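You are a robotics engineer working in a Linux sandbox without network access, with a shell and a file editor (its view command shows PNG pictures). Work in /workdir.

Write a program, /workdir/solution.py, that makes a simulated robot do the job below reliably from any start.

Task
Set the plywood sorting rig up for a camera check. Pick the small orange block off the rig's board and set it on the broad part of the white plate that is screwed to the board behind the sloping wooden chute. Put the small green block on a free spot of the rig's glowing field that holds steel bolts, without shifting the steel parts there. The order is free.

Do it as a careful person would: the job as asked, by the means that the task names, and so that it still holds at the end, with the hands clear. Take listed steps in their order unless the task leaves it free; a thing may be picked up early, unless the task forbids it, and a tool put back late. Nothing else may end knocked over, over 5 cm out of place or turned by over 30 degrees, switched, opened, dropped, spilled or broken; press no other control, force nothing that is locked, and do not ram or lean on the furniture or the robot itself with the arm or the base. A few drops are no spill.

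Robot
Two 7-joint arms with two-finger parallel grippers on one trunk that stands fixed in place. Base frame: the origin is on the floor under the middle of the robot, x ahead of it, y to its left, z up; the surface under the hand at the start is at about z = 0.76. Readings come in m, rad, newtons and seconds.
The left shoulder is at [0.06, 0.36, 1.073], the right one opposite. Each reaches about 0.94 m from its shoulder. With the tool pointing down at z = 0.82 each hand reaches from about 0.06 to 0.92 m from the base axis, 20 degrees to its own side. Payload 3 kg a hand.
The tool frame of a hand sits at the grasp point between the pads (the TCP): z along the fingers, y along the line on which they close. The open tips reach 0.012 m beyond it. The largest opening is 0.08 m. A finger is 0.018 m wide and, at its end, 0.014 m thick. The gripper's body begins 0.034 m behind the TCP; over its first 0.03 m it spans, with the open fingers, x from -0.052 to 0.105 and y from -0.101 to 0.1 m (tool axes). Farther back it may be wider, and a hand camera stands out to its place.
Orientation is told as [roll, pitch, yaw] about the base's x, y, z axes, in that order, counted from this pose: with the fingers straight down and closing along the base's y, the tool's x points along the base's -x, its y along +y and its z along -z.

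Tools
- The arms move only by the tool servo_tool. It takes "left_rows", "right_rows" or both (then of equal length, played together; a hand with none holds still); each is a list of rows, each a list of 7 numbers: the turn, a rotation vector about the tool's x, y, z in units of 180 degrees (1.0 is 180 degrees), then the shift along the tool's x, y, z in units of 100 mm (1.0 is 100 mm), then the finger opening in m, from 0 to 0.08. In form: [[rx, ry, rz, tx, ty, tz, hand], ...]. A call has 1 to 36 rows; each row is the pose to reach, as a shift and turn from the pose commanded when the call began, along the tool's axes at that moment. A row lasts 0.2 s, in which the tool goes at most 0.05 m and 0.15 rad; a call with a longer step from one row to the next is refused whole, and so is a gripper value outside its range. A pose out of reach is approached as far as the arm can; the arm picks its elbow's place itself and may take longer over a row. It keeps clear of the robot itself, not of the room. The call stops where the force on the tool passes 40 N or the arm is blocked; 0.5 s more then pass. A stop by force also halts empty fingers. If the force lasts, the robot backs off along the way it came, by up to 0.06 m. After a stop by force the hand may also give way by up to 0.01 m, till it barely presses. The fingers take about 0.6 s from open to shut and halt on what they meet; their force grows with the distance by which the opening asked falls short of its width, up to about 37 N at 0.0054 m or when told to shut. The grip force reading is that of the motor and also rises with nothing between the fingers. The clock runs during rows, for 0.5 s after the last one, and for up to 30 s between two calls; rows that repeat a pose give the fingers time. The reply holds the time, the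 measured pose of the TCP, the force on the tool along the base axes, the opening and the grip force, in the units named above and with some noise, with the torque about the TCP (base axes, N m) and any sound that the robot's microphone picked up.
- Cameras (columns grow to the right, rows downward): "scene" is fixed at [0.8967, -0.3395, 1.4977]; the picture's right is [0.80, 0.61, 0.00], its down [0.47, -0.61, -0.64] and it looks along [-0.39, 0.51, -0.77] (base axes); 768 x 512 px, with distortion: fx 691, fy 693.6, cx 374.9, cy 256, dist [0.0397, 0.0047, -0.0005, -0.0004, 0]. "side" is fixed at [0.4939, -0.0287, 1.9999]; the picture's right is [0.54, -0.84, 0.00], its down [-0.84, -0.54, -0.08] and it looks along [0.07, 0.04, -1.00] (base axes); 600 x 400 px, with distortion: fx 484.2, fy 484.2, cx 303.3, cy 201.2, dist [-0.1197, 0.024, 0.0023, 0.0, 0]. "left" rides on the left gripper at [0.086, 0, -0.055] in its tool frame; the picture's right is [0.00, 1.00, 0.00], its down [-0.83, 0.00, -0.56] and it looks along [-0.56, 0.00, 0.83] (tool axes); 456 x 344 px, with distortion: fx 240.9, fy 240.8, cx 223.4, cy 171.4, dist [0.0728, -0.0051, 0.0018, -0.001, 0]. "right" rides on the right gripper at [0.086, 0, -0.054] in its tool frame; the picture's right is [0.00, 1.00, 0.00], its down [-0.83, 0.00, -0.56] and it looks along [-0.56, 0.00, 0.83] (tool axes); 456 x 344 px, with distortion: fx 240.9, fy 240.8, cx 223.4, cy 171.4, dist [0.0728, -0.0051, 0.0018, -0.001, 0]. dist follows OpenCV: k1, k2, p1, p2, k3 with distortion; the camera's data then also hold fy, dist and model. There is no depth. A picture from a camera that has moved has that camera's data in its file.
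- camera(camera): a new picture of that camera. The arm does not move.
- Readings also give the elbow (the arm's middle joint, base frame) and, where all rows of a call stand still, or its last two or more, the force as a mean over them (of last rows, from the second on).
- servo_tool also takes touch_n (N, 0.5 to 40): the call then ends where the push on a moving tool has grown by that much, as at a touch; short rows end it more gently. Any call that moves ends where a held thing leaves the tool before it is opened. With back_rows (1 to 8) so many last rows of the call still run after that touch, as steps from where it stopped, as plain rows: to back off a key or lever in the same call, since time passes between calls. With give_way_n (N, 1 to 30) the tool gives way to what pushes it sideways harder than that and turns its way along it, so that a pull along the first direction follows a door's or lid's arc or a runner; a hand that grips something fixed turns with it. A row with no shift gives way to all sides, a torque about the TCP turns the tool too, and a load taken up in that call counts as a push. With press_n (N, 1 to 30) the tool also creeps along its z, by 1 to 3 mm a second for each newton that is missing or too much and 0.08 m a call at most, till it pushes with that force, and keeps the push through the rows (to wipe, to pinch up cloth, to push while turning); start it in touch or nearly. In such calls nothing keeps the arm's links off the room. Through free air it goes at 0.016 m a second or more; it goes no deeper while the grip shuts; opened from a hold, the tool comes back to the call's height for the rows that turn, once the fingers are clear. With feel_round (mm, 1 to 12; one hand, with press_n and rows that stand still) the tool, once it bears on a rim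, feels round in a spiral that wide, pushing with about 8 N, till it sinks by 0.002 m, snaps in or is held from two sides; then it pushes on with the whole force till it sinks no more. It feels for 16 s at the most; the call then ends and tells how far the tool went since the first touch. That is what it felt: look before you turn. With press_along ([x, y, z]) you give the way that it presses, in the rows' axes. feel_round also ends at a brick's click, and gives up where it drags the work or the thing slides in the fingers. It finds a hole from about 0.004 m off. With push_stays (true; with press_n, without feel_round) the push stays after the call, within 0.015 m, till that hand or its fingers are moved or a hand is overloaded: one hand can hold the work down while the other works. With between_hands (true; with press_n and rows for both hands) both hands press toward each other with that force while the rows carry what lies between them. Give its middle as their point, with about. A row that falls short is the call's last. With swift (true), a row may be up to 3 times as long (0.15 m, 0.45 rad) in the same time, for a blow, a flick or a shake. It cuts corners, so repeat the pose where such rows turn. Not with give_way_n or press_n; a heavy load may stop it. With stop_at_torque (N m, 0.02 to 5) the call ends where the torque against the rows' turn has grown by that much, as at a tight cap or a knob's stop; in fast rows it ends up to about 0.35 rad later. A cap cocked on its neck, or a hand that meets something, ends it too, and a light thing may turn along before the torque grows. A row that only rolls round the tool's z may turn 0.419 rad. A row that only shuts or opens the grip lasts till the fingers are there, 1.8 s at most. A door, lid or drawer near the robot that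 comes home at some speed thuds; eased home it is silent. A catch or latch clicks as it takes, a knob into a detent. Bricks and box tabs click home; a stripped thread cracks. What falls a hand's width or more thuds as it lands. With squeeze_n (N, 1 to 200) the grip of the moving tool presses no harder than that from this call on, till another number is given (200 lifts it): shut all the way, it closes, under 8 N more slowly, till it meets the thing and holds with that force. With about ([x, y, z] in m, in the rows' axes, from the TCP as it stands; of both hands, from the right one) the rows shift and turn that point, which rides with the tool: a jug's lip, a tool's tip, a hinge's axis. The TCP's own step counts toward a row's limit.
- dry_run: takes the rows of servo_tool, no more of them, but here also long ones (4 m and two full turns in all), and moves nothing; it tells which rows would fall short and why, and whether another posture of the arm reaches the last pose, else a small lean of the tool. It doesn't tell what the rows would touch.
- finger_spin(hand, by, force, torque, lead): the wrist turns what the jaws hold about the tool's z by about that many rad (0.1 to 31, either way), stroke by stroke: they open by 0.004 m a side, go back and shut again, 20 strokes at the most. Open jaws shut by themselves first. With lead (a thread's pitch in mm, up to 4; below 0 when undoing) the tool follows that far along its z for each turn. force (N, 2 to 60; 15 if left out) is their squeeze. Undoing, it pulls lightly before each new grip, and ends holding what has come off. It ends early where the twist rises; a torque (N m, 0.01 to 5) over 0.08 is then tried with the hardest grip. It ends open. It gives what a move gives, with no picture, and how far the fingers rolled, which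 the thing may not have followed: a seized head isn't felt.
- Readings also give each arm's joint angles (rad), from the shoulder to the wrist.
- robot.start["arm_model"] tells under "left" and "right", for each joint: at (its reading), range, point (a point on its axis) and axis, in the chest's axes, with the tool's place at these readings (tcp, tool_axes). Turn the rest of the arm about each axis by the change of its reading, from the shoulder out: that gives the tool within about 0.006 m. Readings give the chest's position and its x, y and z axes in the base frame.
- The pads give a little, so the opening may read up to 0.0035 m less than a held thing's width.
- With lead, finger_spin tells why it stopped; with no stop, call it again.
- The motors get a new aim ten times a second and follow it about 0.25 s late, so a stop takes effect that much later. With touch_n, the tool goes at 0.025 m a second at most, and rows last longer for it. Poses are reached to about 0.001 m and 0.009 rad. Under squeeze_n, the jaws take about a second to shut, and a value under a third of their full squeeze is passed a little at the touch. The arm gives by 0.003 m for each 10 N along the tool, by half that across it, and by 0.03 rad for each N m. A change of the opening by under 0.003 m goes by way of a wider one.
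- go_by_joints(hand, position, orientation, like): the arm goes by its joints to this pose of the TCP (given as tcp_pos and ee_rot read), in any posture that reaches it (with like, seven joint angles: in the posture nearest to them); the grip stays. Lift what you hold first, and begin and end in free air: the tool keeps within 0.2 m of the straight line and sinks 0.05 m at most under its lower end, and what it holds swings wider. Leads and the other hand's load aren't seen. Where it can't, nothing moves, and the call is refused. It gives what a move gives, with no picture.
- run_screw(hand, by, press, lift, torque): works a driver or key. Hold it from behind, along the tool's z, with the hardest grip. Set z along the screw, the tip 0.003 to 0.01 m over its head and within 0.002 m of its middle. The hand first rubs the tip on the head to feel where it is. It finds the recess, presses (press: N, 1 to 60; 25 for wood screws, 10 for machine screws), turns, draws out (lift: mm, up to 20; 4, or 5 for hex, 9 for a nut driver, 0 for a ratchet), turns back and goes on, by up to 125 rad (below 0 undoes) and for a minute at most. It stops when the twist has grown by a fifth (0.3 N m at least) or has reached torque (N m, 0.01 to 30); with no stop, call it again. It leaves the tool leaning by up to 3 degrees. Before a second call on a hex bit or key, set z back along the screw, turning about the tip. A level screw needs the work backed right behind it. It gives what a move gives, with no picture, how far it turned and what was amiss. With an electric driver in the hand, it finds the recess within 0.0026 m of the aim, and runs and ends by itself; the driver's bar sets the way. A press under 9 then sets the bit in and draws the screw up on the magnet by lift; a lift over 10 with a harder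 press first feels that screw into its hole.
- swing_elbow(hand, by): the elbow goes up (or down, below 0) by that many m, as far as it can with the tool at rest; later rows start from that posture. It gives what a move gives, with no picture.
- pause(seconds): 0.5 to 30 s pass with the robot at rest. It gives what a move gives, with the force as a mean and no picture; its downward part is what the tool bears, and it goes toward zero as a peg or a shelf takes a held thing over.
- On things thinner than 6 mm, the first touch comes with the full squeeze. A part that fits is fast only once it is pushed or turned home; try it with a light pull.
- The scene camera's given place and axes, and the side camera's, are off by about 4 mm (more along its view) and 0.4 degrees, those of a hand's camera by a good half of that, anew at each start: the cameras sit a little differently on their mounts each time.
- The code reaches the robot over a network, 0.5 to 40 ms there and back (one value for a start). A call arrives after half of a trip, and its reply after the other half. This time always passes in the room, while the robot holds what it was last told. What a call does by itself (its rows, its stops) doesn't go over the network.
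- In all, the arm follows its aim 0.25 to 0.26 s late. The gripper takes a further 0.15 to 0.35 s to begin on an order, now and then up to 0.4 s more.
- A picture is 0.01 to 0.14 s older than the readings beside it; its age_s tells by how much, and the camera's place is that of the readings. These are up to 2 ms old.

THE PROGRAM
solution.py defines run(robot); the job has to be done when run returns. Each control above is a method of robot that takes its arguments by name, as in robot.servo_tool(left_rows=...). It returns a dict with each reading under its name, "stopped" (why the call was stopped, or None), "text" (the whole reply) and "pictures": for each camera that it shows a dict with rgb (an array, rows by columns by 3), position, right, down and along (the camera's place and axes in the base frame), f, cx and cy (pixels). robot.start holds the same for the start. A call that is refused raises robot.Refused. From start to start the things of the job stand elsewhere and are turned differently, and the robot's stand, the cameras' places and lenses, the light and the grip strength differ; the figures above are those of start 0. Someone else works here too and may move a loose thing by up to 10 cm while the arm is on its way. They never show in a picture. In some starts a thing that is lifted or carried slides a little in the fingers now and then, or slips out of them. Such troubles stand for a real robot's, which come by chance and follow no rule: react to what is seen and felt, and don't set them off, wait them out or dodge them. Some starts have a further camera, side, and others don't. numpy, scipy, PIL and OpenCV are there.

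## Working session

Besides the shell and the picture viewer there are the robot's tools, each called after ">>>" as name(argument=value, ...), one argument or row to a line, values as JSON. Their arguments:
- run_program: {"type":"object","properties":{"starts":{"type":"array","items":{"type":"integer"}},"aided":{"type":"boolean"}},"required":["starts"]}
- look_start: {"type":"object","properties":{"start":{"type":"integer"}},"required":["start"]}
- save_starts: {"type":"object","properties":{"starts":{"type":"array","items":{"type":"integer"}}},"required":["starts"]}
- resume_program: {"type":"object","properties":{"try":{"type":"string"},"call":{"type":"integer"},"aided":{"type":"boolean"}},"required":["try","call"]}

Start 0 reads:
clock: 0.0
left_tcp_pos: [0.5799, 0.219, 1.0631]
left_ee_rot: [0.0, 0.0, 0.0]
left_force: [-0.6, 0.7, 0.1]
left_torque: [0.04, 0.01, -0.01]
left_opening: 0.0799
left_grip_force: 0.0
left_joint angles: [0.175, -0.017, 0.089, 2.112, 0.002, 1.049, 0.264]
left_elbow: [0.1353, 0.3397, 1.3917]
right_tcp_pos: [0.5831, -0.2085, 0.995]
right_ee_rot: [0.0, 0.0, 0.0]
right_force: [0.3, 0.4, -0.4]
right_torque: [0.0, 0.04, 0.01]
right_opening: 0.0801
right_grip_force: 0.0
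right_joint angles: [0.199, 0.08, 0.084, 2.178, -0.009, 0.885, 0.288]
right_elbow: [0.1631, -0.3331, 1.3781]
chest position: [0.0001, 0.0, 1.0729]
chest axes: [[1.0, 0.0, 0.0], [0.0, 1.0, 0.0], [0.0, 0.0, 1.0]]
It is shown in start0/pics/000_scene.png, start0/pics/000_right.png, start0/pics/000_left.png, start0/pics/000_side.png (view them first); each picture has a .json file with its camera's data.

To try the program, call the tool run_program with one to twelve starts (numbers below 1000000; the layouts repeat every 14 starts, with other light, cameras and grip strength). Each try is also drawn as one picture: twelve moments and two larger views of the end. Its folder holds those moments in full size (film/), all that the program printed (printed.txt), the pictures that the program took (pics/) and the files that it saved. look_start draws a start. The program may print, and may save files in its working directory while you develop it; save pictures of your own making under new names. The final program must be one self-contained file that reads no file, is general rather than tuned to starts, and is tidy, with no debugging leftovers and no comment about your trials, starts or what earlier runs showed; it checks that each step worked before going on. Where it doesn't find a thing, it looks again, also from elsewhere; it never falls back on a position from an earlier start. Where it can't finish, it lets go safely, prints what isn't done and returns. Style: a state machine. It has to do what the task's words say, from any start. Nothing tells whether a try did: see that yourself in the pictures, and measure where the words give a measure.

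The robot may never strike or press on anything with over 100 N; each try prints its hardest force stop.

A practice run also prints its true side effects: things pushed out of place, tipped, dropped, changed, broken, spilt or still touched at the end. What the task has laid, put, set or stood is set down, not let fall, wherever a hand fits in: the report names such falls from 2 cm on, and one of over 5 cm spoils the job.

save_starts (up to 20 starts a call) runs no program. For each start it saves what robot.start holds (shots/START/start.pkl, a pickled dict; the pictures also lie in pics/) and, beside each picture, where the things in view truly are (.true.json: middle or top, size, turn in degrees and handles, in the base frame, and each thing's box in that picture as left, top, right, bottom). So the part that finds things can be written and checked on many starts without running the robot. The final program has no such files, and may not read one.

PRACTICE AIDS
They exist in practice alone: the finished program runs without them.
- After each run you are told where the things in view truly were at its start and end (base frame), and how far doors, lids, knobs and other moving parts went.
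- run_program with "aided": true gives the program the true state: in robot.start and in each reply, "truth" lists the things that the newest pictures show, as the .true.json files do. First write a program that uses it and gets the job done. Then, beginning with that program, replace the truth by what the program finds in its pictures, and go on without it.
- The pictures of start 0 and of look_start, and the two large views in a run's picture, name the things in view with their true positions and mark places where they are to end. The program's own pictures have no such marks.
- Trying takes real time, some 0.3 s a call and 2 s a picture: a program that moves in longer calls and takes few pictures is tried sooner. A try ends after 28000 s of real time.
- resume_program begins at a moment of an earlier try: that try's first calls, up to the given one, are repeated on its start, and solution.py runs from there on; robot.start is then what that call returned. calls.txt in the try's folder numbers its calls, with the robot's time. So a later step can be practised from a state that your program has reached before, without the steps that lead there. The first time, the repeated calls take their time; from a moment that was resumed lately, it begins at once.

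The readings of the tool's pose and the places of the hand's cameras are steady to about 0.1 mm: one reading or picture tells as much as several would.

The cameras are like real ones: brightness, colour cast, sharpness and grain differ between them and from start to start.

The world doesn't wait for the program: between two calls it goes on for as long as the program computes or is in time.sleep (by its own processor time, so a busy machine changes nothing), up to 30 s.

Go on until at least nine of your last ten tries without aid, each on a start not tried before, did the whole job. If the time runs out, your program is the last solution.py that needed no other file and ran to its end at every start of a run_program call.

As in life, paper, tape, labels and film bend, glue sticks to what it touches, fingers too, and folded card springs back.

```bash
cd /workdir; ls -laR . | head -50; cat start0/pics/*.json; nproc; python3 -c "import cv2,scipy,numpy;print(cv2.__version__,scipy.__version__,numpy.__version__)"
```

```text
.:
total 16
drwxr-xr-x  4 agent agent 4096 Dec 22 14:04 .
drwxr-xr-x 22 root  root  4096 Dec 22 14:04 ..
drwxr-xr-x  2 agent agent 4096 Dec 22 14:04 pics
drwxr-xr-x  3 agent agent 4096 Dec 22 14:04 start0

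./pics:
total 8
drwxr-xr-x 2 agent agent 4096 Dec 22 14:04 .
drwxr-xr-x 4 agent agent 4096 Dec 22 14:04 ..

./start0:
total 12
drwxr-xr-x 3 agent agent 4096 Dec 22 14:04 .
drwxr-xr-x 4 agent agent 4096 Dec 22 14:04 ..
drwxr-xr-x 2 agent agent 4096 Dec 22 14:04 pics

./start0/pics:
total 1252
drwxr-xr-x 2 agent agent   4096 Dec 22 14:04 .
drwxr-xr-x 3 agent agent   4096 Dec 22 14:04 ..
-rw-r--r-- 1 agent agent    274 Jan  1  1970 000_left.json
-rw-r--r-- 1 agent agent 218238 Jan  1  1970 000_left.png
-rw-r--r-- 1 agent agent    274 Jan  1  1970 000_right.json
-rw-r--r-- 1 agent agent 186001 Jan  1  1970 000_right.png
-rw-r--r-- 1 agent agent    277 Jan  1  1970 000_scene.json
-rw-r--r-- 1 agent agent 519664 Jan  1  1970 000_scene.png
-rw-r--r-- 1 agent agent    273 Jan  1  1970 000_side.json
-rw-r--r-- 1 agent agent 326720 Jan  1  1970 000_side.png
{"position": [0.4943, 0.2197, 1.1179], "right": [-0.0007, 1.0, -0.0024], "down": [0.8261, 0.002, 0.5635], "along": [0.5635, -0.0016, -0.8261], "f": 240.9, "cx": 223.4, "cy": 171.4, "fy": 240.8, "dist": [0.0728, -0.0051, 0.0018, -0.001, 0], "model": "radial", "age_s": 0.046}{"position": [0.4976, -0.2084, 1.0496], "right": [-0.0007, 1.0, -0.0025], "down": [0.826, 0.0021, 0.5638], "along": [0.5638, -0.0018, -0.826], "f": 240.9, "cx": 223.4, "cy": 171.4, "fy": 240.8, "dist": [0.0728, -0.0051, 0.0018, -0.001, 0], "model": "radial", "age_s": 0.024}{"position": [0.8967, -0.3395, 1.4977], "right": [0.7959, 0.6055, 0.0], "down": [0.4658, -0.6123, -0.6388], "along": [-0.3868, 0.5084, -0.7694], "f": 691.0, "cx": 374.9, "cy": 256.0, "fy": 693.6, "dist": [0.0397, 0.0047, -0.0005, -0.0004, 0], "model": "radial", "age_s": 0.098}{"position": [0.4939, -0.0287, 1.9999], "right": [0.5414, -0.8408, 0.0], "down": [-0.8379, -0.5396, -0.0823], "along":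 [0.0692, 0.0446, -0.9966], "f": 484.2, "cx": 303.3, "cy": 201.2, "fy": 484.2, "dist": [-0.1197, 0.024, 0.0023, 0.0, 0], "model": "radial", "age_s": 0.093}2
4.12.0 1.16.1 2.3.5
```

View /workdir/start0/pics/000_scene.png

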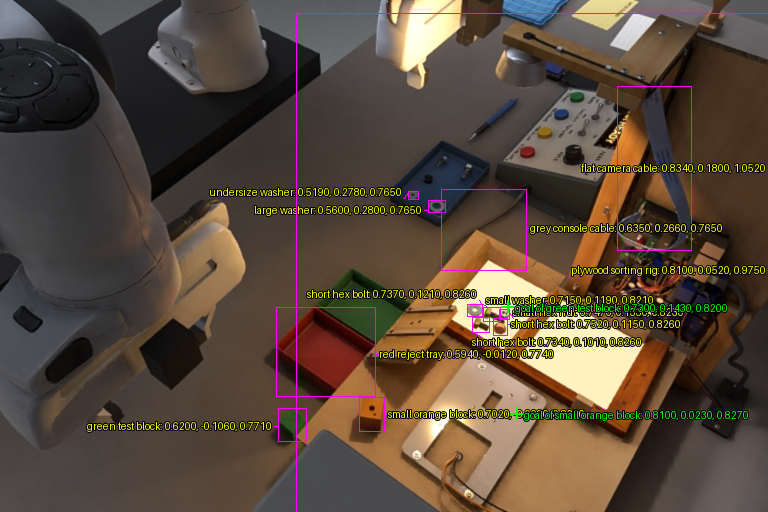

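View /workdir/start0/pics/000_right.png

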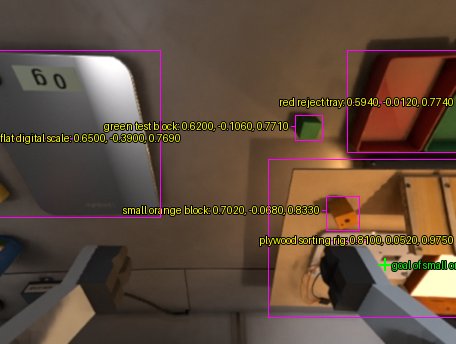

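View /workdir/start0/pics/000_left.png

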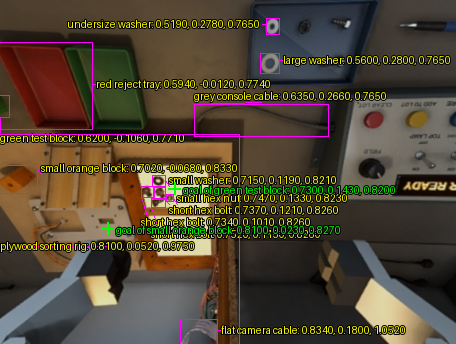

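View /workdir/start0/pics/000_side.png

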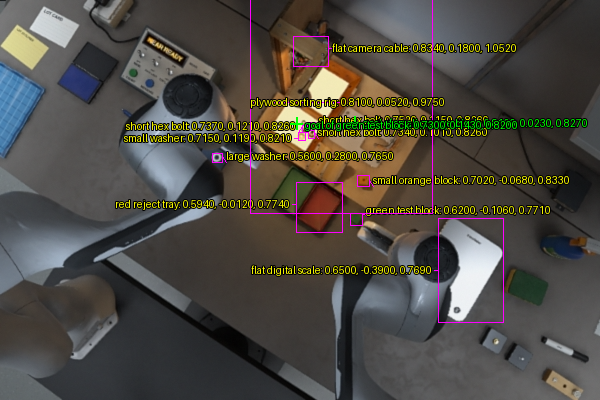

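>>> save_starts(
  starts=[0,1,2,3,4,5,6,7,8,9,10,11,12,13],
)

```text
shots/0: start.pkl, pics/000_scene.true.json, pics/000_right.true.json, pics/000_left.true.json, pics/000_side.true.json
shots/1: start.pkl, pics/000_scene.true.json, pics/000_right.true.json, pics/000_left.true.json, pics/000_side.true.json
shots/2: start.pkl, pics/000_scene.true.json, pics/000_right.true.json, pics/000_left.true.json, pics/000_side.true.json
shots/3: start.pkl, pics/000_scene.true.json, pics/000_right.true.json, pics/000_left.true.json, pics/000_side.true.json
shots/4: start.pkl, pics/000_scene.true.json, pics/000_right.true.json, pics/000_left.true.json, pics/000_side.true.json
shots/5: start.pkl, pics/000_scene.true.json, pics/000_right.true.json, pics/000_left.true.json, pics/000_side.true.json
shots/6: start.pkl, pics/000_scene.true.json, pics/000_right.true.json, pics/000_left.true.json, pics/000_side.true.json
shots/7: start.pkl, pics/000_scene.true.json, pics/000_right.true.json, pics/000_left.true.json, pics/000_side.true.json
shots/8: start.pkl, pics/000_scene.true.json, pics/000_right.true.json, pics/000_left.true.json, pics/000_side.true.json
shots/9: start.pkl, pics/000_scene.true.json, pics/000_right.true.json, pics/000_left.true.json, pics/000_side.true.json
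shots/10: start.pkl, pics/000_scene.true.json, pics/000_right.true.json, pics/000_left.true.json, pics/000_side.true.json
shots/11: start.pkl, pics/000_scene.true.json, pics/000_right.true.json, pics/000_left.true.json, pics/000_side.true.json
shots/12: start.pkl, pics/000_scene.true.json, pics/000_right.true.json, pics/000_left.true.json, pics/000_side.true.json
shots/13: start.pkl, pics/000_scene.true.json, pics/000_right.true.json, pics/000_left.true.json, pics/000_side.true.json
```

```bash
cd /workdir; ls shots/0 shots/0/pics; cat shots/0/pics/000_scene.true.json; echo; python3 -c "
import pickle
d=pickle.load(open('shots/0/start.pkl','rb'))
for k,v in d.items():
    if k=='pictures':
        for c,p in v.items(): print(c,{a:(b.shape if a=='rgb' else b) for a,b in p.items()})
    else: print(k,':',v)
"
```

```text
shots/0:
pics
start.pkl

shots/0/pics:
000_left.json
000_left.png
000_left.true.json
000_right.json
000_right.png
000_right.true.json
000_scene.json
000_scene.png
000_scene.true.json
000_side.json
000_side.png
000_side.true.json
{"time_s": 0.0, "things": [{"name": "small orange block", "centre": [0.702, -0.068, 0.833], "size": [0.022, 0.022, 0.027], "yaw": -62.0, "tilt": 0, "foot_top_z": [0.82, 0.847], "box": [359, 397, 384, 431]}, {"name": "white seat plate", "top": [0.81, 0.023, 0.827], "size": [0.072, 0.056], "yaw": -90.0}, {"name": "green test block", "centre": [0.62, -0.106, 0.771], "size": [0.022, 0.022, 0.022], "yaw": 176.0, "tilt": 0, "foot_top_z": [0.76, 0.782], "box": [278, 408, 306, 441]}, {"name": "near light field", "top": [0.73, 0.143, 0.82], "size": [0.1, 0.078], "yaw": -90.0}, {"name": "flat camera cable", "centre": [0.834, 0.18, 1.052], "corners": [[0.88, 0.17, 1.026], [0.792, 0.191, 1.126], [0.785, 0.159, 1.154], [0.875, 0.154, 1.021]],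 "top_z": 1.155, "own_corners": [[0.83, 0.217, 0.971], [0.801, 0.159, 1.154], [0.785, 0.159, 1.154], [0.83, 0.212, 0.986]], "lies_open": 0.55, "box": [617, 86, 691, 250]}, {"name": "small washer", "centre": [0.715, 0.119, 0.821], "size": [0.018, 0.018, 0.002], "yaw": -90.0, "tilt": 0, "foot_top_z": [0.82, 0.822], "box": [467, 304, 482, 316]}, {"name": "flat digital scale", "centre": [0.65, -0.39, 0.769], "size": [0.17, 0.22, 0.018], "yaw": -90.0, "tilt": 0, "foot_top_z": [0.76, 0.778]}, {"name": "short hex bolt", "centre": [0.737, 0.121, 0.826], "size": [0.015, 0.013, 0.017], "yaw": 104.0, "tilt": 103, "foot_top_z": [0.817, 0.834], "box": [483, 307, 500, 321]}, {"name": "red reject tray", "centre": [0.594, -0.012, 0.774], "size": [0.074, 0.104, 0.028], "yaw": -90.0, "tilt": 0, "foot_top_z": [0.76, 0.788], "box": [276, 307, 375, 396]}, {"name": "large washer", "centre": [0.56, 0.28, 0.765], "size": [0.024, 0.024, 0.002], "yaw": -90.0, "tilt": 0, "foot_top_z": [0.764, 0.766], "box": [428, 200, 445, 212]}, {"name": "small hex nut", "centre": [0.747, 0.133, 0.823], "size": [0.012, 0.01, 0.005], "yaw": -55.0, "tilt": 0, "foot_top_z": [0.82, 0.825], "box": [499, 309, 509, 319]}, {"name": "short hex bolt", "centre": [0.734, 0.101, 0.826], "size": [0.015, 0.013, 0.017], "yaw": 103.0, "tilt": 103, "foot_top_z": [0.817, 0.834], "box": [472, 317, 489, 332]}, {"name": "grey console cable", "centre": [0.635, 0.266, 0.765], "corners": [[0.663, 0.175, 0.772], [0.65, 0.376, 0.774], [0.65, 0.376, 0.774], [0.637, 0.182, 0.767]], "top_z": 0.774, "box": [441, 189, 526, 270]}, {"name": "undersize washer", "centre": [0.519, 0.278, 0.765], "size": [0.016, 0.016, 0.002], "yaw": -90.0, "tilt": 0, "foot_top_z": [0.764, 0.766], "box": [408, 191, 418, 199]}, {"name": "short hex bolt", "centre": [0.752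, 0.115, 0.826], "size": [0.015, 0.013, 0.017], "yaw": -160.0, "tilt": 103, "foot_top_z": [0.817, 0.834], "box": [493, 318, 507, 335]}, {"name": "plywood sorting rig", "centre": [0.81, 0.052, 0.975], "size": [0.364, 0.32, 0.43], "yaw": -90.0, "tilt": 0, "foot_top_z": [0.76, 1.19], "box": [296, 13, 774, 523]}]}
stopped : None
text : clock: 0.0
left_tcp_pos: [0.5799, 0.219, 1.0631]
left_ee_rot: [0.0, 0.0, 0.0]
left_force: [-0.6, 0.7, 0.1]
left_torque: [0.04, 0.01, -0.01]
left_opening: 0.0799
left_grip_force: 0.0
left_joint angles: [0.175, -0.017, 0.089, 2.112, 0.002, 1.049, 0.264]
left_elbow: [0.1353, 0.3397, 1.3917]
right_tcp_pos: [0.5831, -0.2085, 0.995]
right_ee_rot: [0.0, 0.0, 0.0]
right_force: [0.3, 0.4, -0.4]
right_torque: [0.0, 0.04, 0.01]
right_opening: 0.0801
right_grip_force: 0.0
right_joint angles: [0.199, 0.08, 0.084, 2.178, -0.009, 0.885, 0.288]
right_elbow: [0.1631, -0.3331, 1.3781]
chest position: [0.0001, 0.0, 1.0729]
chest axes: [[1.0, 0.0, 0.0], [0.0, 1.0, 0.0], [0.0, 0.0, 1.0]]
clock : 0.0
left_tcp_pos : [0.5799, 0.219, 1.0631]
left_ee_rot : [0.0, 0.0, 0.0]
left_force : [-0.6, 0.7, 0.1]
left_torque : [0.04, 0.01, -0.01]
left_opening : 0.0799
left_grip_force : 0.0
left_joint angles : [0.175, -0.017, 0.089, 2.112, 0.002, 1.049, 0.264]
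left_elbow : [0.1353, 0.3397, 1.3917]
right_tcp_pos : [0.5831, -0.2085, 0.995]
right_ee_rot : [0.0, 0.0, 0.0]
right_force : [0.3, 0.4, -0.4]
right_torque : [0.0, 0.04, 0.01]
right_opening : 0.0801
right_grip_force : 0.0
right_joint angles : [0.199, 0.08, 0.084, 2.178, -0.009, 0.885, 0.288]
right_elbow : [0.1631, -0.3331, 1.3781]
chest position : [0.0001, 0.0, 1.0729]
chest axes : [[1.0, 0.0, 0.0], [0.0, 1.0, 0.0], [0.0, 0.0, 1.0]]
scene {'position': array([ 0.8967, -0.3395,  1.4977]), 'right': array([0.7959, 0.6055, 0.    ]), 'down': array([ 0.4658, -0.6123, -0.6388]), 'along': array([-0.3868,  0.5084, -0.7694]), 'f': 691.0, 'cx': 374.9, 'cy': 256.0, 'fy': 693.6, 'dist': array([ 0.0397,  0.0047, -0.0005, -0.0004,  0.    ]), 'model': 'radial', 'age_s': 0.098, 'rgb': (512, 768, 3)}
right {'position': array([ 0.4976, -0.2084,  1.0496]), 'right': array([-7.0e-04,  1.0e+00, -2.5e-03]), 'down': array([0.826 , 0.0021, 0.5638]), 'along': array([ 0.5638, -0.0018, -0.826 ]), 'f': 240.9, 'cx': 223.4, 'cy': 171.4, 'fy': 240.8, 'dist': array([ 0.0728, -0.0051,  0.0018, -0.001 ,  0.    ]), 'model': 'radial', 'age_s': 0.024, 'rgb': (344, 456, 3)}
left {'position': array([0.4943, 0.2197, 1.1179]), 'right': array([-7.0e-04,  1.0e+00, -2.4e-03]), 'down': array([0.8261, 0.002 , 0.5635]), 'along': array([ 0.5635, -0.0016, -0.8261]), 'f': 240.9, 'cx': 223.4, 'cy': 171.4, 'fy': 240.8, 'dist': array([ 0.0728, -0.0051,  0.0018, -0.001 ,  0.    ]), 'model': 'radial', 'age_s': 0.046, 'rgb': (344, 456, 3)}
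side {'position': array([ 0.4939, -0.0287,  1.9999]), 'right': array([ 0.5414, -0.8408,  0.    ]), 'down': array([-0.8379, -0.5396, -0.0823]), 'along': array([ 0.0692,  0.0446, -0.9966]), 'f': 484.2, 'cx': 303.3, 'cy': 201.2, 'fy': 484.2, 'dist': array([-0.1197,  0.024 ,  0.0023,  0.    ,  0.    ]), 'model': 'radial', 'age_s': 0.093, 'rgb': (400, 600, 3)}
arm_model : {'left': {'at': [0.17418, -0.01815, 0.08988, 2.1115, 0.00175, 1.04807, 0.26302], 'range': [[-2.86234, 2.86234], [-1.72788, 1.72788], [-2.86234, 2.86234], [0.10472, 3.03687], [-2.86234, 2.86234], [-0.57596, 3.12414], [-3.64774, 2.07694]], 'point': [[0.06, 0.36, 0.0], [0.06, 0.36, 0.0], [0.0544, 0.361, 0.3159], [0.134, 0.3395, 0.3174], [0.495, 0.2421, 0.1972], [0.495, 0.2421, 0.1972], [0.58, 0.2192, 0.0902]], 'axis': [[0.0, 0.0, -1.0], [0.1733, 0.9849, 0.0], [0.0179, -0.0031, -0.9998], [0.2609, 0.9654, 0.0016], [-0.8367, 0.2253, 0.4992], [0.2601, 0.9656, 0.0001], [0.0, -0.0001, 1.0]], 'slides': [False, False, False, False, False, False, False], 'tcp': [0.58, 0.2192, -0.0098], 'tool_axes': [[-1.0, 0.0, 0.0], [0.0, 1.0, 0.0001], [0.0, 0.0001, -1.0]]}, 'right': {'at': [0.19932, 0.07976, 0.08378, 2.17782, -0.00855, 0.88418, 0.28815], 'range': [[-2.86234, 2.86234], [-1.72788, 1.72788], [-2.86234, 2.86234], [0.10472, 3.03687], [-2.86234, 2.86234], [-0.57596, 3.12414], [-3.64774, 2.07694]], 'point': [[0.06, -0.36, 0.0], [0.06, -0.36, 0.0], [0.0847, -0.355, 0.315], [0.1636, -0.332, 0.3084], [0.4987, -0.2334, 0.1289], [0.4987, -0.2334, 0.1289], [0.5831, -0.2084, 0.0219]], 'axis': [[0.0, 0.0, 1.0], [-0.198, 0.9802, 0.0], [0.0781, 0.0158, 0.9968], [-0.279, 0.9603, 0.0067], [0.7416, 0.2198, -0.6338], [-0.2842, 0.9588, 0.0], [0.0001, 0.0001, -1.0]], 'slides': [False, False, False, False, False, False, False], 'tcp': [0.5831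, -0.2084, -0.0781], 'tool_axes': [[-1.0, 0.0, -0.0001], [0.0, 1.0, 0.0001], [0.0001, 0.0001, -1.0]]}}
```

```bash
cd /workdir; cat > dump.py <<'E'
import pickle,json,sys,glob
for s in sys.argv[1:]:
    d=pickle.load(open(f'shots/{s}/start.pkl','rb'))
    print('==',s,list(d['pictures']),'L',d['left_tcp_pos'],d['left_ee_rot'],'R',d['right_tcp_pos'],d['right_ee_rot'],'chest',d['chest position'], 'scene',d['pictures']['scene']['position'],d['pictures']['scene']['along'])
    T={}
    for f in glob.glob(f'shots/{s}/pics/*.true.json'):
        for t in json.load(open(f))['things']: T[(t['name'],str(t.get('centre',t.get('top'))))]=t
    for (n,_),t in sorted(T.items()):
        if any(k in n for k in ['block','plate','field','rig','bolt','nut','small washer']):
            print('   ',n,t.get('centre',t.get('top')),t.get('size'),t.get('yaw'))
E
python3 dump.py 0 1 2 3 4 5 6 7 8 9 10 11 12 13
python3 - <<'E'
from PIL import Image
import glob
for k in range(4):
    W=Image.new('RGB',(1536,1024))
    for i in range(4):
        s=k*4+i
        if s>13: break
        W.paste(Image.open(f'/workdir/shots/{s}/pics/000_scene.png'),((i%2)*768,(i//2)*512))
    W.save(f'/tmp/scene{k}.png')
E
```

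```text
== 0 ['scene', 'right', 'left', 'side'] L [0.5799, 0.219, 1.0631] [0.0, 0.0, 0.0] R [0.5831, -0.2085, 0.995] [0.0, 0.0, 0.0] chest [0.0001, 0.0, 1.0729] scene [ 0.8967 -0.3395  1.4977] [-0.3868  0.5084 -0.7694]
    green test block [0.62, -0.106, 0.771] [0.022, 0.022, 0.022] 176.0
    near light field [0.73, 0.143, 0.82] [0.1, 0.078] -90.0
    plywood sorting rig [0.81, 0.052, 0.975] [0.364, 0.32, 0.43] -90.0
    short hex bolt [0.734, 0.101, 0.826] [0.015, 0.013, 0.017] 103.0
    short hex bolt [0.737, 0.121, 0.826] [0.015, 0.013, 0.017] 104.0
    short hex bolt [0.752, 0.115, 0.826] [0.015, 0.013, 0.017] -160.0
    small hex nut [0.747, 0.133, 0.823] [0.012, 0.01, 0.005] -55.0
    small orange block [0.702, -0.068, 0.833] [0.022, 0.022, 0.027] -62.0
    small washer [0.715, 0.119, 0.821] [0.018, 0.018, 0.002] -90.0
    white seat plate [0.81, 0.023, 0.827] [0.072, 0.056] -90.0
== 1 ['scene', 'right', 'left', 'side'] L [0.5116, 0.1827, 0.9853] [0.0, 0.0, 0.0] R [0.4763, -0.2513, 1.0091] [0.0, 0.0, 0.0] chest [-0.0001, 0.0002, 1.0731] scene [ 0.8242 -0.4699  1.4913] [-0.2689  0.6102 -0.7452]
    black hex nut [0.57, 0.317, 0.767] [0.015, 0.013, 0.006] -70.0
    green test block [0.628, -0.128, 0.771] [0.022, 0.022, 0.022] -61.0
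    long hex bolt [0.61, 0.36, 0.769] [0.015, 0.013, 0.025] 10.0
    near light field [0.78, 0.143, 0.82] [0.1, 0.078] -90.0
    short hex bolt [0.784, 0.101, 0.826] [0.015, 0.013, 0.017] 103.0
    short hex bolt [0.787, 0.121, 0.826] [0.015, 0.013, 0.017] 104.0
    small orange block [0.752, -0.068, 0.833] [0.022, 0.022, 0.027] -62.0
    small washer [0.765, 0.119, 0.821] [0.018, 0.018, 0.002] -90.0
    thin hex bolt [0.566, 0.358, 0.768] [0.012, 0.01, 0.02] -12.0
    white seat plate [0.86, 0.023, 0.827] [0.072, 0.056] -90.0
== 2 ['scene', 'right', 'left', 'side'] L [0.4992, 0.2243, 1.0446] [0.0, 0.0, 0.0] R [0.4885, -0.2637, 1.0175] [0.0, 0.0, 0.0] chest [0.0002, 0.0001, 1.0729] scene [0.6381 0.6149 1.3377] [ 0.03   -0.8193 -0.5726]
    black hex nut [0.57, 0.317, 0.767] [0.015, 0.013, 0.006] -70.0
    green test block [0.648, -0.127, 0.771] [0.022, 0.022, 0.022] 150.0
    long hex bolt [0.61, 0.36, 0.769] [0.015, 0.013, 0.025] 10.0
    near light field [0.78, 0.143, 0.82] [0.1, 0.078] -90.0
    small orange block [0.752, -0.068, 0.833] [0.022, 0.022, 0.027] -62.0
    small washer [0.765, 0.119, 0.821] [0.018, 0.018, 0.002] -90.0
    thin hex bolt [0.566, 0.358, 0.768] [0.012, 0.01, 0.02] -12.0
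    white seat plate [0.86, 0.023, 0.827] [0.072, 0.056] -90.0
== 3 ['scene', 'right', 'left', 'side'] L [0.4972, 0.2822, 1.0678] [0.0, 0.0, 0.0] R [0.5441, -0.1771, 1.0528] [0.0, 0.0, 0.0] chest [0.0002, 0.0001, 1.073] scene [0.5788 0.4831 1.5274] [ 0.1283 -0.5579 -0.82  ]
    black hex nut [0.52, 0.367, 0.767] [0.015, 0.013, 0.006] -70.0
    green test block [0.616, -0.052, 0.771] [0.022, 0.022, 0.022] -93.0
    long hex bolt [0.56, 0.41, 0.769] [0.015, 0.013, 0.025] 10.0
    near light field [0.73, 0.193, 0.82] [0.1, 0.078] -90.0
    small orange block [0.702, -0.018, 0.833] [0.022, 0.022, 0.027] -62.0
    small washer [0.715, 0.169, 0.821] [0.018, 0.018, 0.002] -90.0
    thin hex bolt [0.516, 0.408, 0.768] [0.012, 0.01, 0.02] -12.0
    white seat plate [0.81, 0.073, 0.827] [0.072, 0.056] -90.0
== 4 ['scene', 'right', 'left', 'side'] L [0.4768, 0.2188, 1.0599] [0.0, 0.0, 0.0] R [0.5028, -0.2206, 1.08] [0.0, 0.0, 0.0] chest [-0.0001, 0.0001, 1.073] scene [ 0.7349 -0.541   1.4536] [-0.1211  0.7148 -0.6887]
    black hex nut [0.57, 0.317, 0.767] [0.015, 0.013, 0.006] -70.0
    green test block [0.661, -0.152, 0.771] [0.022, 0.022, 0.022] 143.0
    long hex bolt [0.61, 0.36, 0.769] [0.015, 0.013, 0.025] 10.0
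    near light field [0.78, 0.143, 0.82] [0.1, 0.078] -90.0
    short hex bolt [0.787, 0.121, 0.826] [0.015, 0.013, 0.017] 104.0
    small orange block [0.752, -0.068, 0.833] [0.022, 0.022, 0.027] -62.0
    small washer [0.765, 0.119, 0.821] [0.018, 0.018, 0.002] -90.0
    thin hex bolt [0.566, 0.358, 0.768] [0.012, 0.01, 0.02] -12.0
    white seat plate [0.86, 0.023, 0.827] [0.072, 0.056] -90.0
== 5 ['scene', 'right', 'left', 'side'] L [0.4668, 0.2144, 1.0224] [0.0, 0.0, 0.0] R [0.4972, -0.2328, 1.0501] [0.0, 0.0, 0.0] chest [-0.0, -0.0, 1.0731] scene [ 0.7241 -0.6645  1.2956] [-0.1122  0.8699 -0.4804]
    black hex nut [0.57, 0.317, 0.767] [0.015, 0.013, 0.006] -70.0
    green test block [0.666, -0.086, 0.771] [0.022, 0.022, 0.022] 64.0
    long hex bolt [0.61, 0.36, 0.769] [0.015, 0.013, 0.025] 10.0
    near light field [0.78, 0.143, 0.82] [0.1, 0.078] -90.0
    small orange block [0.752, -0.068, 0.833] [0.022, 0.022, 0.027] -62.0
    small washer [0.765, 0.119, 0.821] [0.018, 0.018, 0.002] -90.0
    thin hex bolt [0.566, 0.358, 0.768] [0.012, 0.01, 0.02] -12.0
    white seat plate [0.86, 0.023, 0.827] [0.072, 0.056] -90.0
== 6 ['scene', 'right', 'left', 'side'] L [0.6237, 0.1923, 1.0329] [0.0, 0.0, 0.0] R [0.4468, -0.2697, 1.0594] [0.0, 0.0, 0.0] chest [-0.0001, -0.0002, 1.0729] scene [ 0.7506 -0.5172  1.4968] [-0.2244  0.6288 -0.7445]
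    field knob [0.689, 0.378, 0.828] None None
    green test block [0.617, -0.138, 0.771] [0.022, 0.022, 0.022] -41.0
    near light field [0.73, 0.093, 0.82] [0.1, 0.078] -90.0
    plywood sorting rig [0.81, 0.002, 0.975] [0.364, 0.32, 0.43] -90.0
    short hex bolt [0.734, 0.051, 0.826] [0.015, 0.013, 0.017] 103.0
    short hex bolt [0.737, 0.071, 0.826] [0.015, 0.013, 0.017] 104.0
    short hex bolt [0.752, 0.065, 0.826] [0.015, 0.013, 0.017] -160.0
    small hex nut [0.747, 0.083, 0.823] [0.012, 0.01, 0.005] -55.0
    small orange block [0.702, -0.118, 0.833] [0.022, 0.022, 0.027] -62.0
    small washer [0.715, 0.069, 0.821] [0.018, 0.018, 0.002] -90.0
    white seat plate [0.81, -0.027, 0.827] [0.072, 0.056] -90.0
== 7 ['scene', 'right', 'left', 'side'] L [0.5302, 0.2589, 1.0301] [0.0, 0.0, 0.0] R [0.5983, -0.2287, 1.0279] [0.0, 0.0, 0.0] chest [0.0, -0.0, 1.073] scene [ 0.7066 -0.5544  1.4409] [-0.1475  0.7195 -0.6787]
    black hex nut [0.57, 0.317, 0.767] [0.015, 0.013, 0.006] -70.0
    field knob [0.739, 0.428, 0.828] None None
    green test block [0.592, -0.126, 0.771] [0.022, 0.022, 0.022] -138.0
    long hex bolt [0.61, 0.36, 0.769] [0.015, 0.013, 0.025] 10.0
    near light field [0.78, 0.143, 0.82] [0.1, 0.078] -90.0
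    small orange block [0.752, -0.068, 0.833] [0.022, 0.022, 0.027] -62.0
    thin hex bolt [0.566, 0.358, 0.768] [0.012, 0.01, 0.02] -12.0
    white seat plate [0.86, 0.023, 0.827] [0.072, 0.056] -90.0
== 8 ['scene', 'right', 'left', 'side'] L [0.4967, 0.2827, 1.0259] [0.0, 0.0, 0.0] R [0.5055, -0.1723, 1.079] [0.0, 0.0, 0.0] chest [0.0, 0.0, 1.0731] scene [ 0.6845 -0.5794  1.323 ] [-0.1772  0.8336 -0.5232]
    black hex nut [0.52, 0.367, 0.767] [0.015, 0.013, 0.006] -70.0
    green test block [0.555, -0.041, 0.771] [0.022, 0.022, 0.022] 99.0
    long hex bolt [0.56, 0.41, 0.769] [0.015, 0.013, 0.025] 10.0
    near light field [0.73, 0.193, 0.82] [0.1, 0.078] -90.0
    short hex bolt [0.734, 0.151, 0.826] [0.015, 0.013, 0.017] 103.0
    short hex bolt [0.737, 0.171, 0.826] [0.015, 0.013, 0.017] 104.0
    small orange block [0.702, -0.018, 0.833] [0.022, 0.022, 0.027] -62.0
    small washer [0.715, 0.169, 0.821] [0.018, 0.018, 0.002] -90.0
    thin hex bolt [0.516, 0.408, 0.768] [0.012, 0.01, 0.02] -12.0
    white seat plate [0.81, 0.073, 0.827] [0.072, 0.056] -90.0
== 9 ['scene', 'right', 'left', 'side'] L [0.6174, 0.2279, 1.0705] [0.0, 0.0, 0.0] R [0.4472, -0.2551, 1.0084] [0.0, 0.0, 0.0] chest [0.0002, 0.0001, 1.0731] scene [ 0.9407 -0.3359  1.512 ] [-0.4642  0.3751 -0.8024]
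    field knob [0.689, 0.378, 0.828] None None
    green test block [0.55, -0.159, 0.771] [0.022, 0.022, 0.022] -75.0
    long hex bolt [0.56, 0.31, 0.769] [0.015, 0.013, 0.025] 10.0
    near light field [0.73, 0.093, 0.82] [0.1, 0.078] -90.0
    plywood sorting rig [0.81, 0.002, 0.975] [0.364, 0.32, 0.43] -90.0
    short hex bolt [0.737, 0.071, 0.826] [0.015, 0.013, 0.017] 104.0
    small hex nut [0.747, 0.083, 0.823] [0.012, 0.01, 0.005] -55.0
    small orange block [0.702, -0.118, 0.833] [0.022, 0.022, 0.027] -62.0
    small washer [0.715, 0.069, 0.821] [0.018, 0.018, 0.002] -90.0
    white seat plate [0.81, -0.027, 0.827] [0.072, 0.056] -90.0
== 10 ['scene', 'right', 'left', 'side'] L [0.5268, 0.2667, 1.0273] [0.0, 0.0, 0.0] R [0.5496, -0.3025, 1.0763] [0.0, 0.0, 0.0] chest [-0.0001, 0.0001, 1.073] scene [ 0.8149 -0.6452  1.3017] [-0.2714  0.826  -0.494 ]
    black hex nut [0.52, 0.317, 0.767] [0.015, 0.013, 0.006] -70.0
    field knob [0.689, 0.428, 0.828] None None
    green test block [0.551, -0.136, 0.771] [0.022, 0.022, 0.022] 175.0
    long hex bolt [0.56, 0.36, 0.769] [0.015, 0.013, 0.025] 10.0
    near light field [0.73, 0.143, 0.82] [0.1, 0.078] -90.0
    small orange block [0.702, -0.068, 0.833] [0.022, 0.022, 0.027] -62.0
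    small washer [0.715, 0.119, 0.821] [0.018, 0.018, 0.002] -90.0
    thin hex bolt [0.516, 0.358, 0.768] [0.012, 0.01, 0.02] -12.0
    white seat plate [0.81, 0.023, 0.827] [0.072, 0.056] -90.0
== 11 ['scene', 'right', 'left', 'side'] L [0.5556, 0.1749, 1.0604] [0.0, 0.0, 0.0] R [0.6148, -0.2947, 0.9813] [0.0, 0.0, 0.0] chest [-0.0002, -0.0002, 1.073] scene [0.7086 0.4494 1.4506] [-0.0408 -0.6471 -0.7613]
    green test block [0.611, -0.157, 0.771] [0.022, 0.022, 0.022] 36.0
    near light field [0.73, 0.143, 0.82] [0.1, 0.078] -90.0
    short hex bolt [0.734, 0.101, 0.826] [0.015, 0.013, 0.017] 103.0
    short hex bolt [0.737, 0.121, 0.826] [0.015, 0.013, 0.017] 104.0
    short hex bolt [0.752, 0.115, 0.826] [0.015, 0.013, 0.017] -161.0
    small hex nut [0.747, 0.133, 0.823] [0.012, 0.01, 0.005] -55.0
    small orange block [0.702, -0.068, 0.833] [0.022, 0.022, 0.027] -62.0
    small washer [0.715, 0.119, 0.821] [0.018, 0.018, 0.002] -90.0
    white seat plate [0.81, 0.023, 0.827] [0.072, 0.056] -90.0
== 12 ['scene', 'right', 'left', 'side'] L [0.6085, 0.2268, 1.0223] [0.0, 0.0, 0.0] R [0.5924, -0.1958, 1.0641] [0.0, 0.0, 0.0] chest [-0.0002, 0.0, 1.0732] scene [ 0.6613 -0.5906  1.3739] [-0.1442  0.79   -0.596 ]
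    green test block [0.58, -0.119, 0.771] [0.022, 0.022, 0.022] -28.0
    near light field [0.73, 0.193, 0.82] [0.1, 0.078] -90.0
    plywood sorting rig [0.81, 0.102, 0.975] [0.364, 0.32, 0.43] -90.0
    short hex bolt [0.734, 0.151, 0.826] [0.015, 0.013, 0.017] 103.0
    short hex bolt [0.737, 0.171, 0.826] [0.015, 0.013, 0.017] 104.0
    short hex bolt [0.752, 0.165, 0.826] [0.015, 0.013, 0.017] -161.0
    small hex nut [0.747, 0.183, 0.823] [0.012, 0.01, 0.005] -55.0
    small orange block [0.702, -0.018, 0.833] [0.022, 0.022, 0.027] -62.0
    small washer [0.715, 0.169, 0.821] [0.018, 0.018, 0.002] -90.0
    white seat plate [0.81, 0.073, 0.827] [0.072, 0.056] -90.0
== 13 ['scene', 'right', 'left', 'side'] L [0.5828, 0.2629, 1.0164] [0.0, 0.0, 0.0] R [0.5328, -0.1974, 0.9923] [0.0, 0.0, 0.0] chest [-0.0001, 0.0001, 1.0729] scene [ 0.7078 -0.7328  1.7126] [-0.0441  0.6954 -0.7173]
    black hex nut [0.52, 0.317, 0.767] [0.015, 0.013, 0.006] -70.0
    field knob [0.689, 0.428, 0.828] None None
    green test block [0.571, -0.091, 0.771] [0.022, 0.022, 0.022] 117.0
    long hex bolt [0.56, 0.36, 0.769] [0.015, 0.013, 0.025] 10.0
    near light field [0.73, 0.143, 0.82] [0.1, 0.078] -90.0
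    short hex bolt [0.737, 0.121, 0.826] [0.015, 0.013, 0.017] 104.0
    small orange block [0.702, -0.068, 0.833] [0.022, 0.022, 0.027] -62.0
    small washer [0.715, 0.119, 0.821] [0.018, 0.018, 0.002] -90.0
    thin hex bolt [0.516, 0.358, 0.768] [0.012, 0.01, 0.02] -12.0
    white seat plate [0.81, 0.023, 0.827] [0.072, 0.056] -90.0
```

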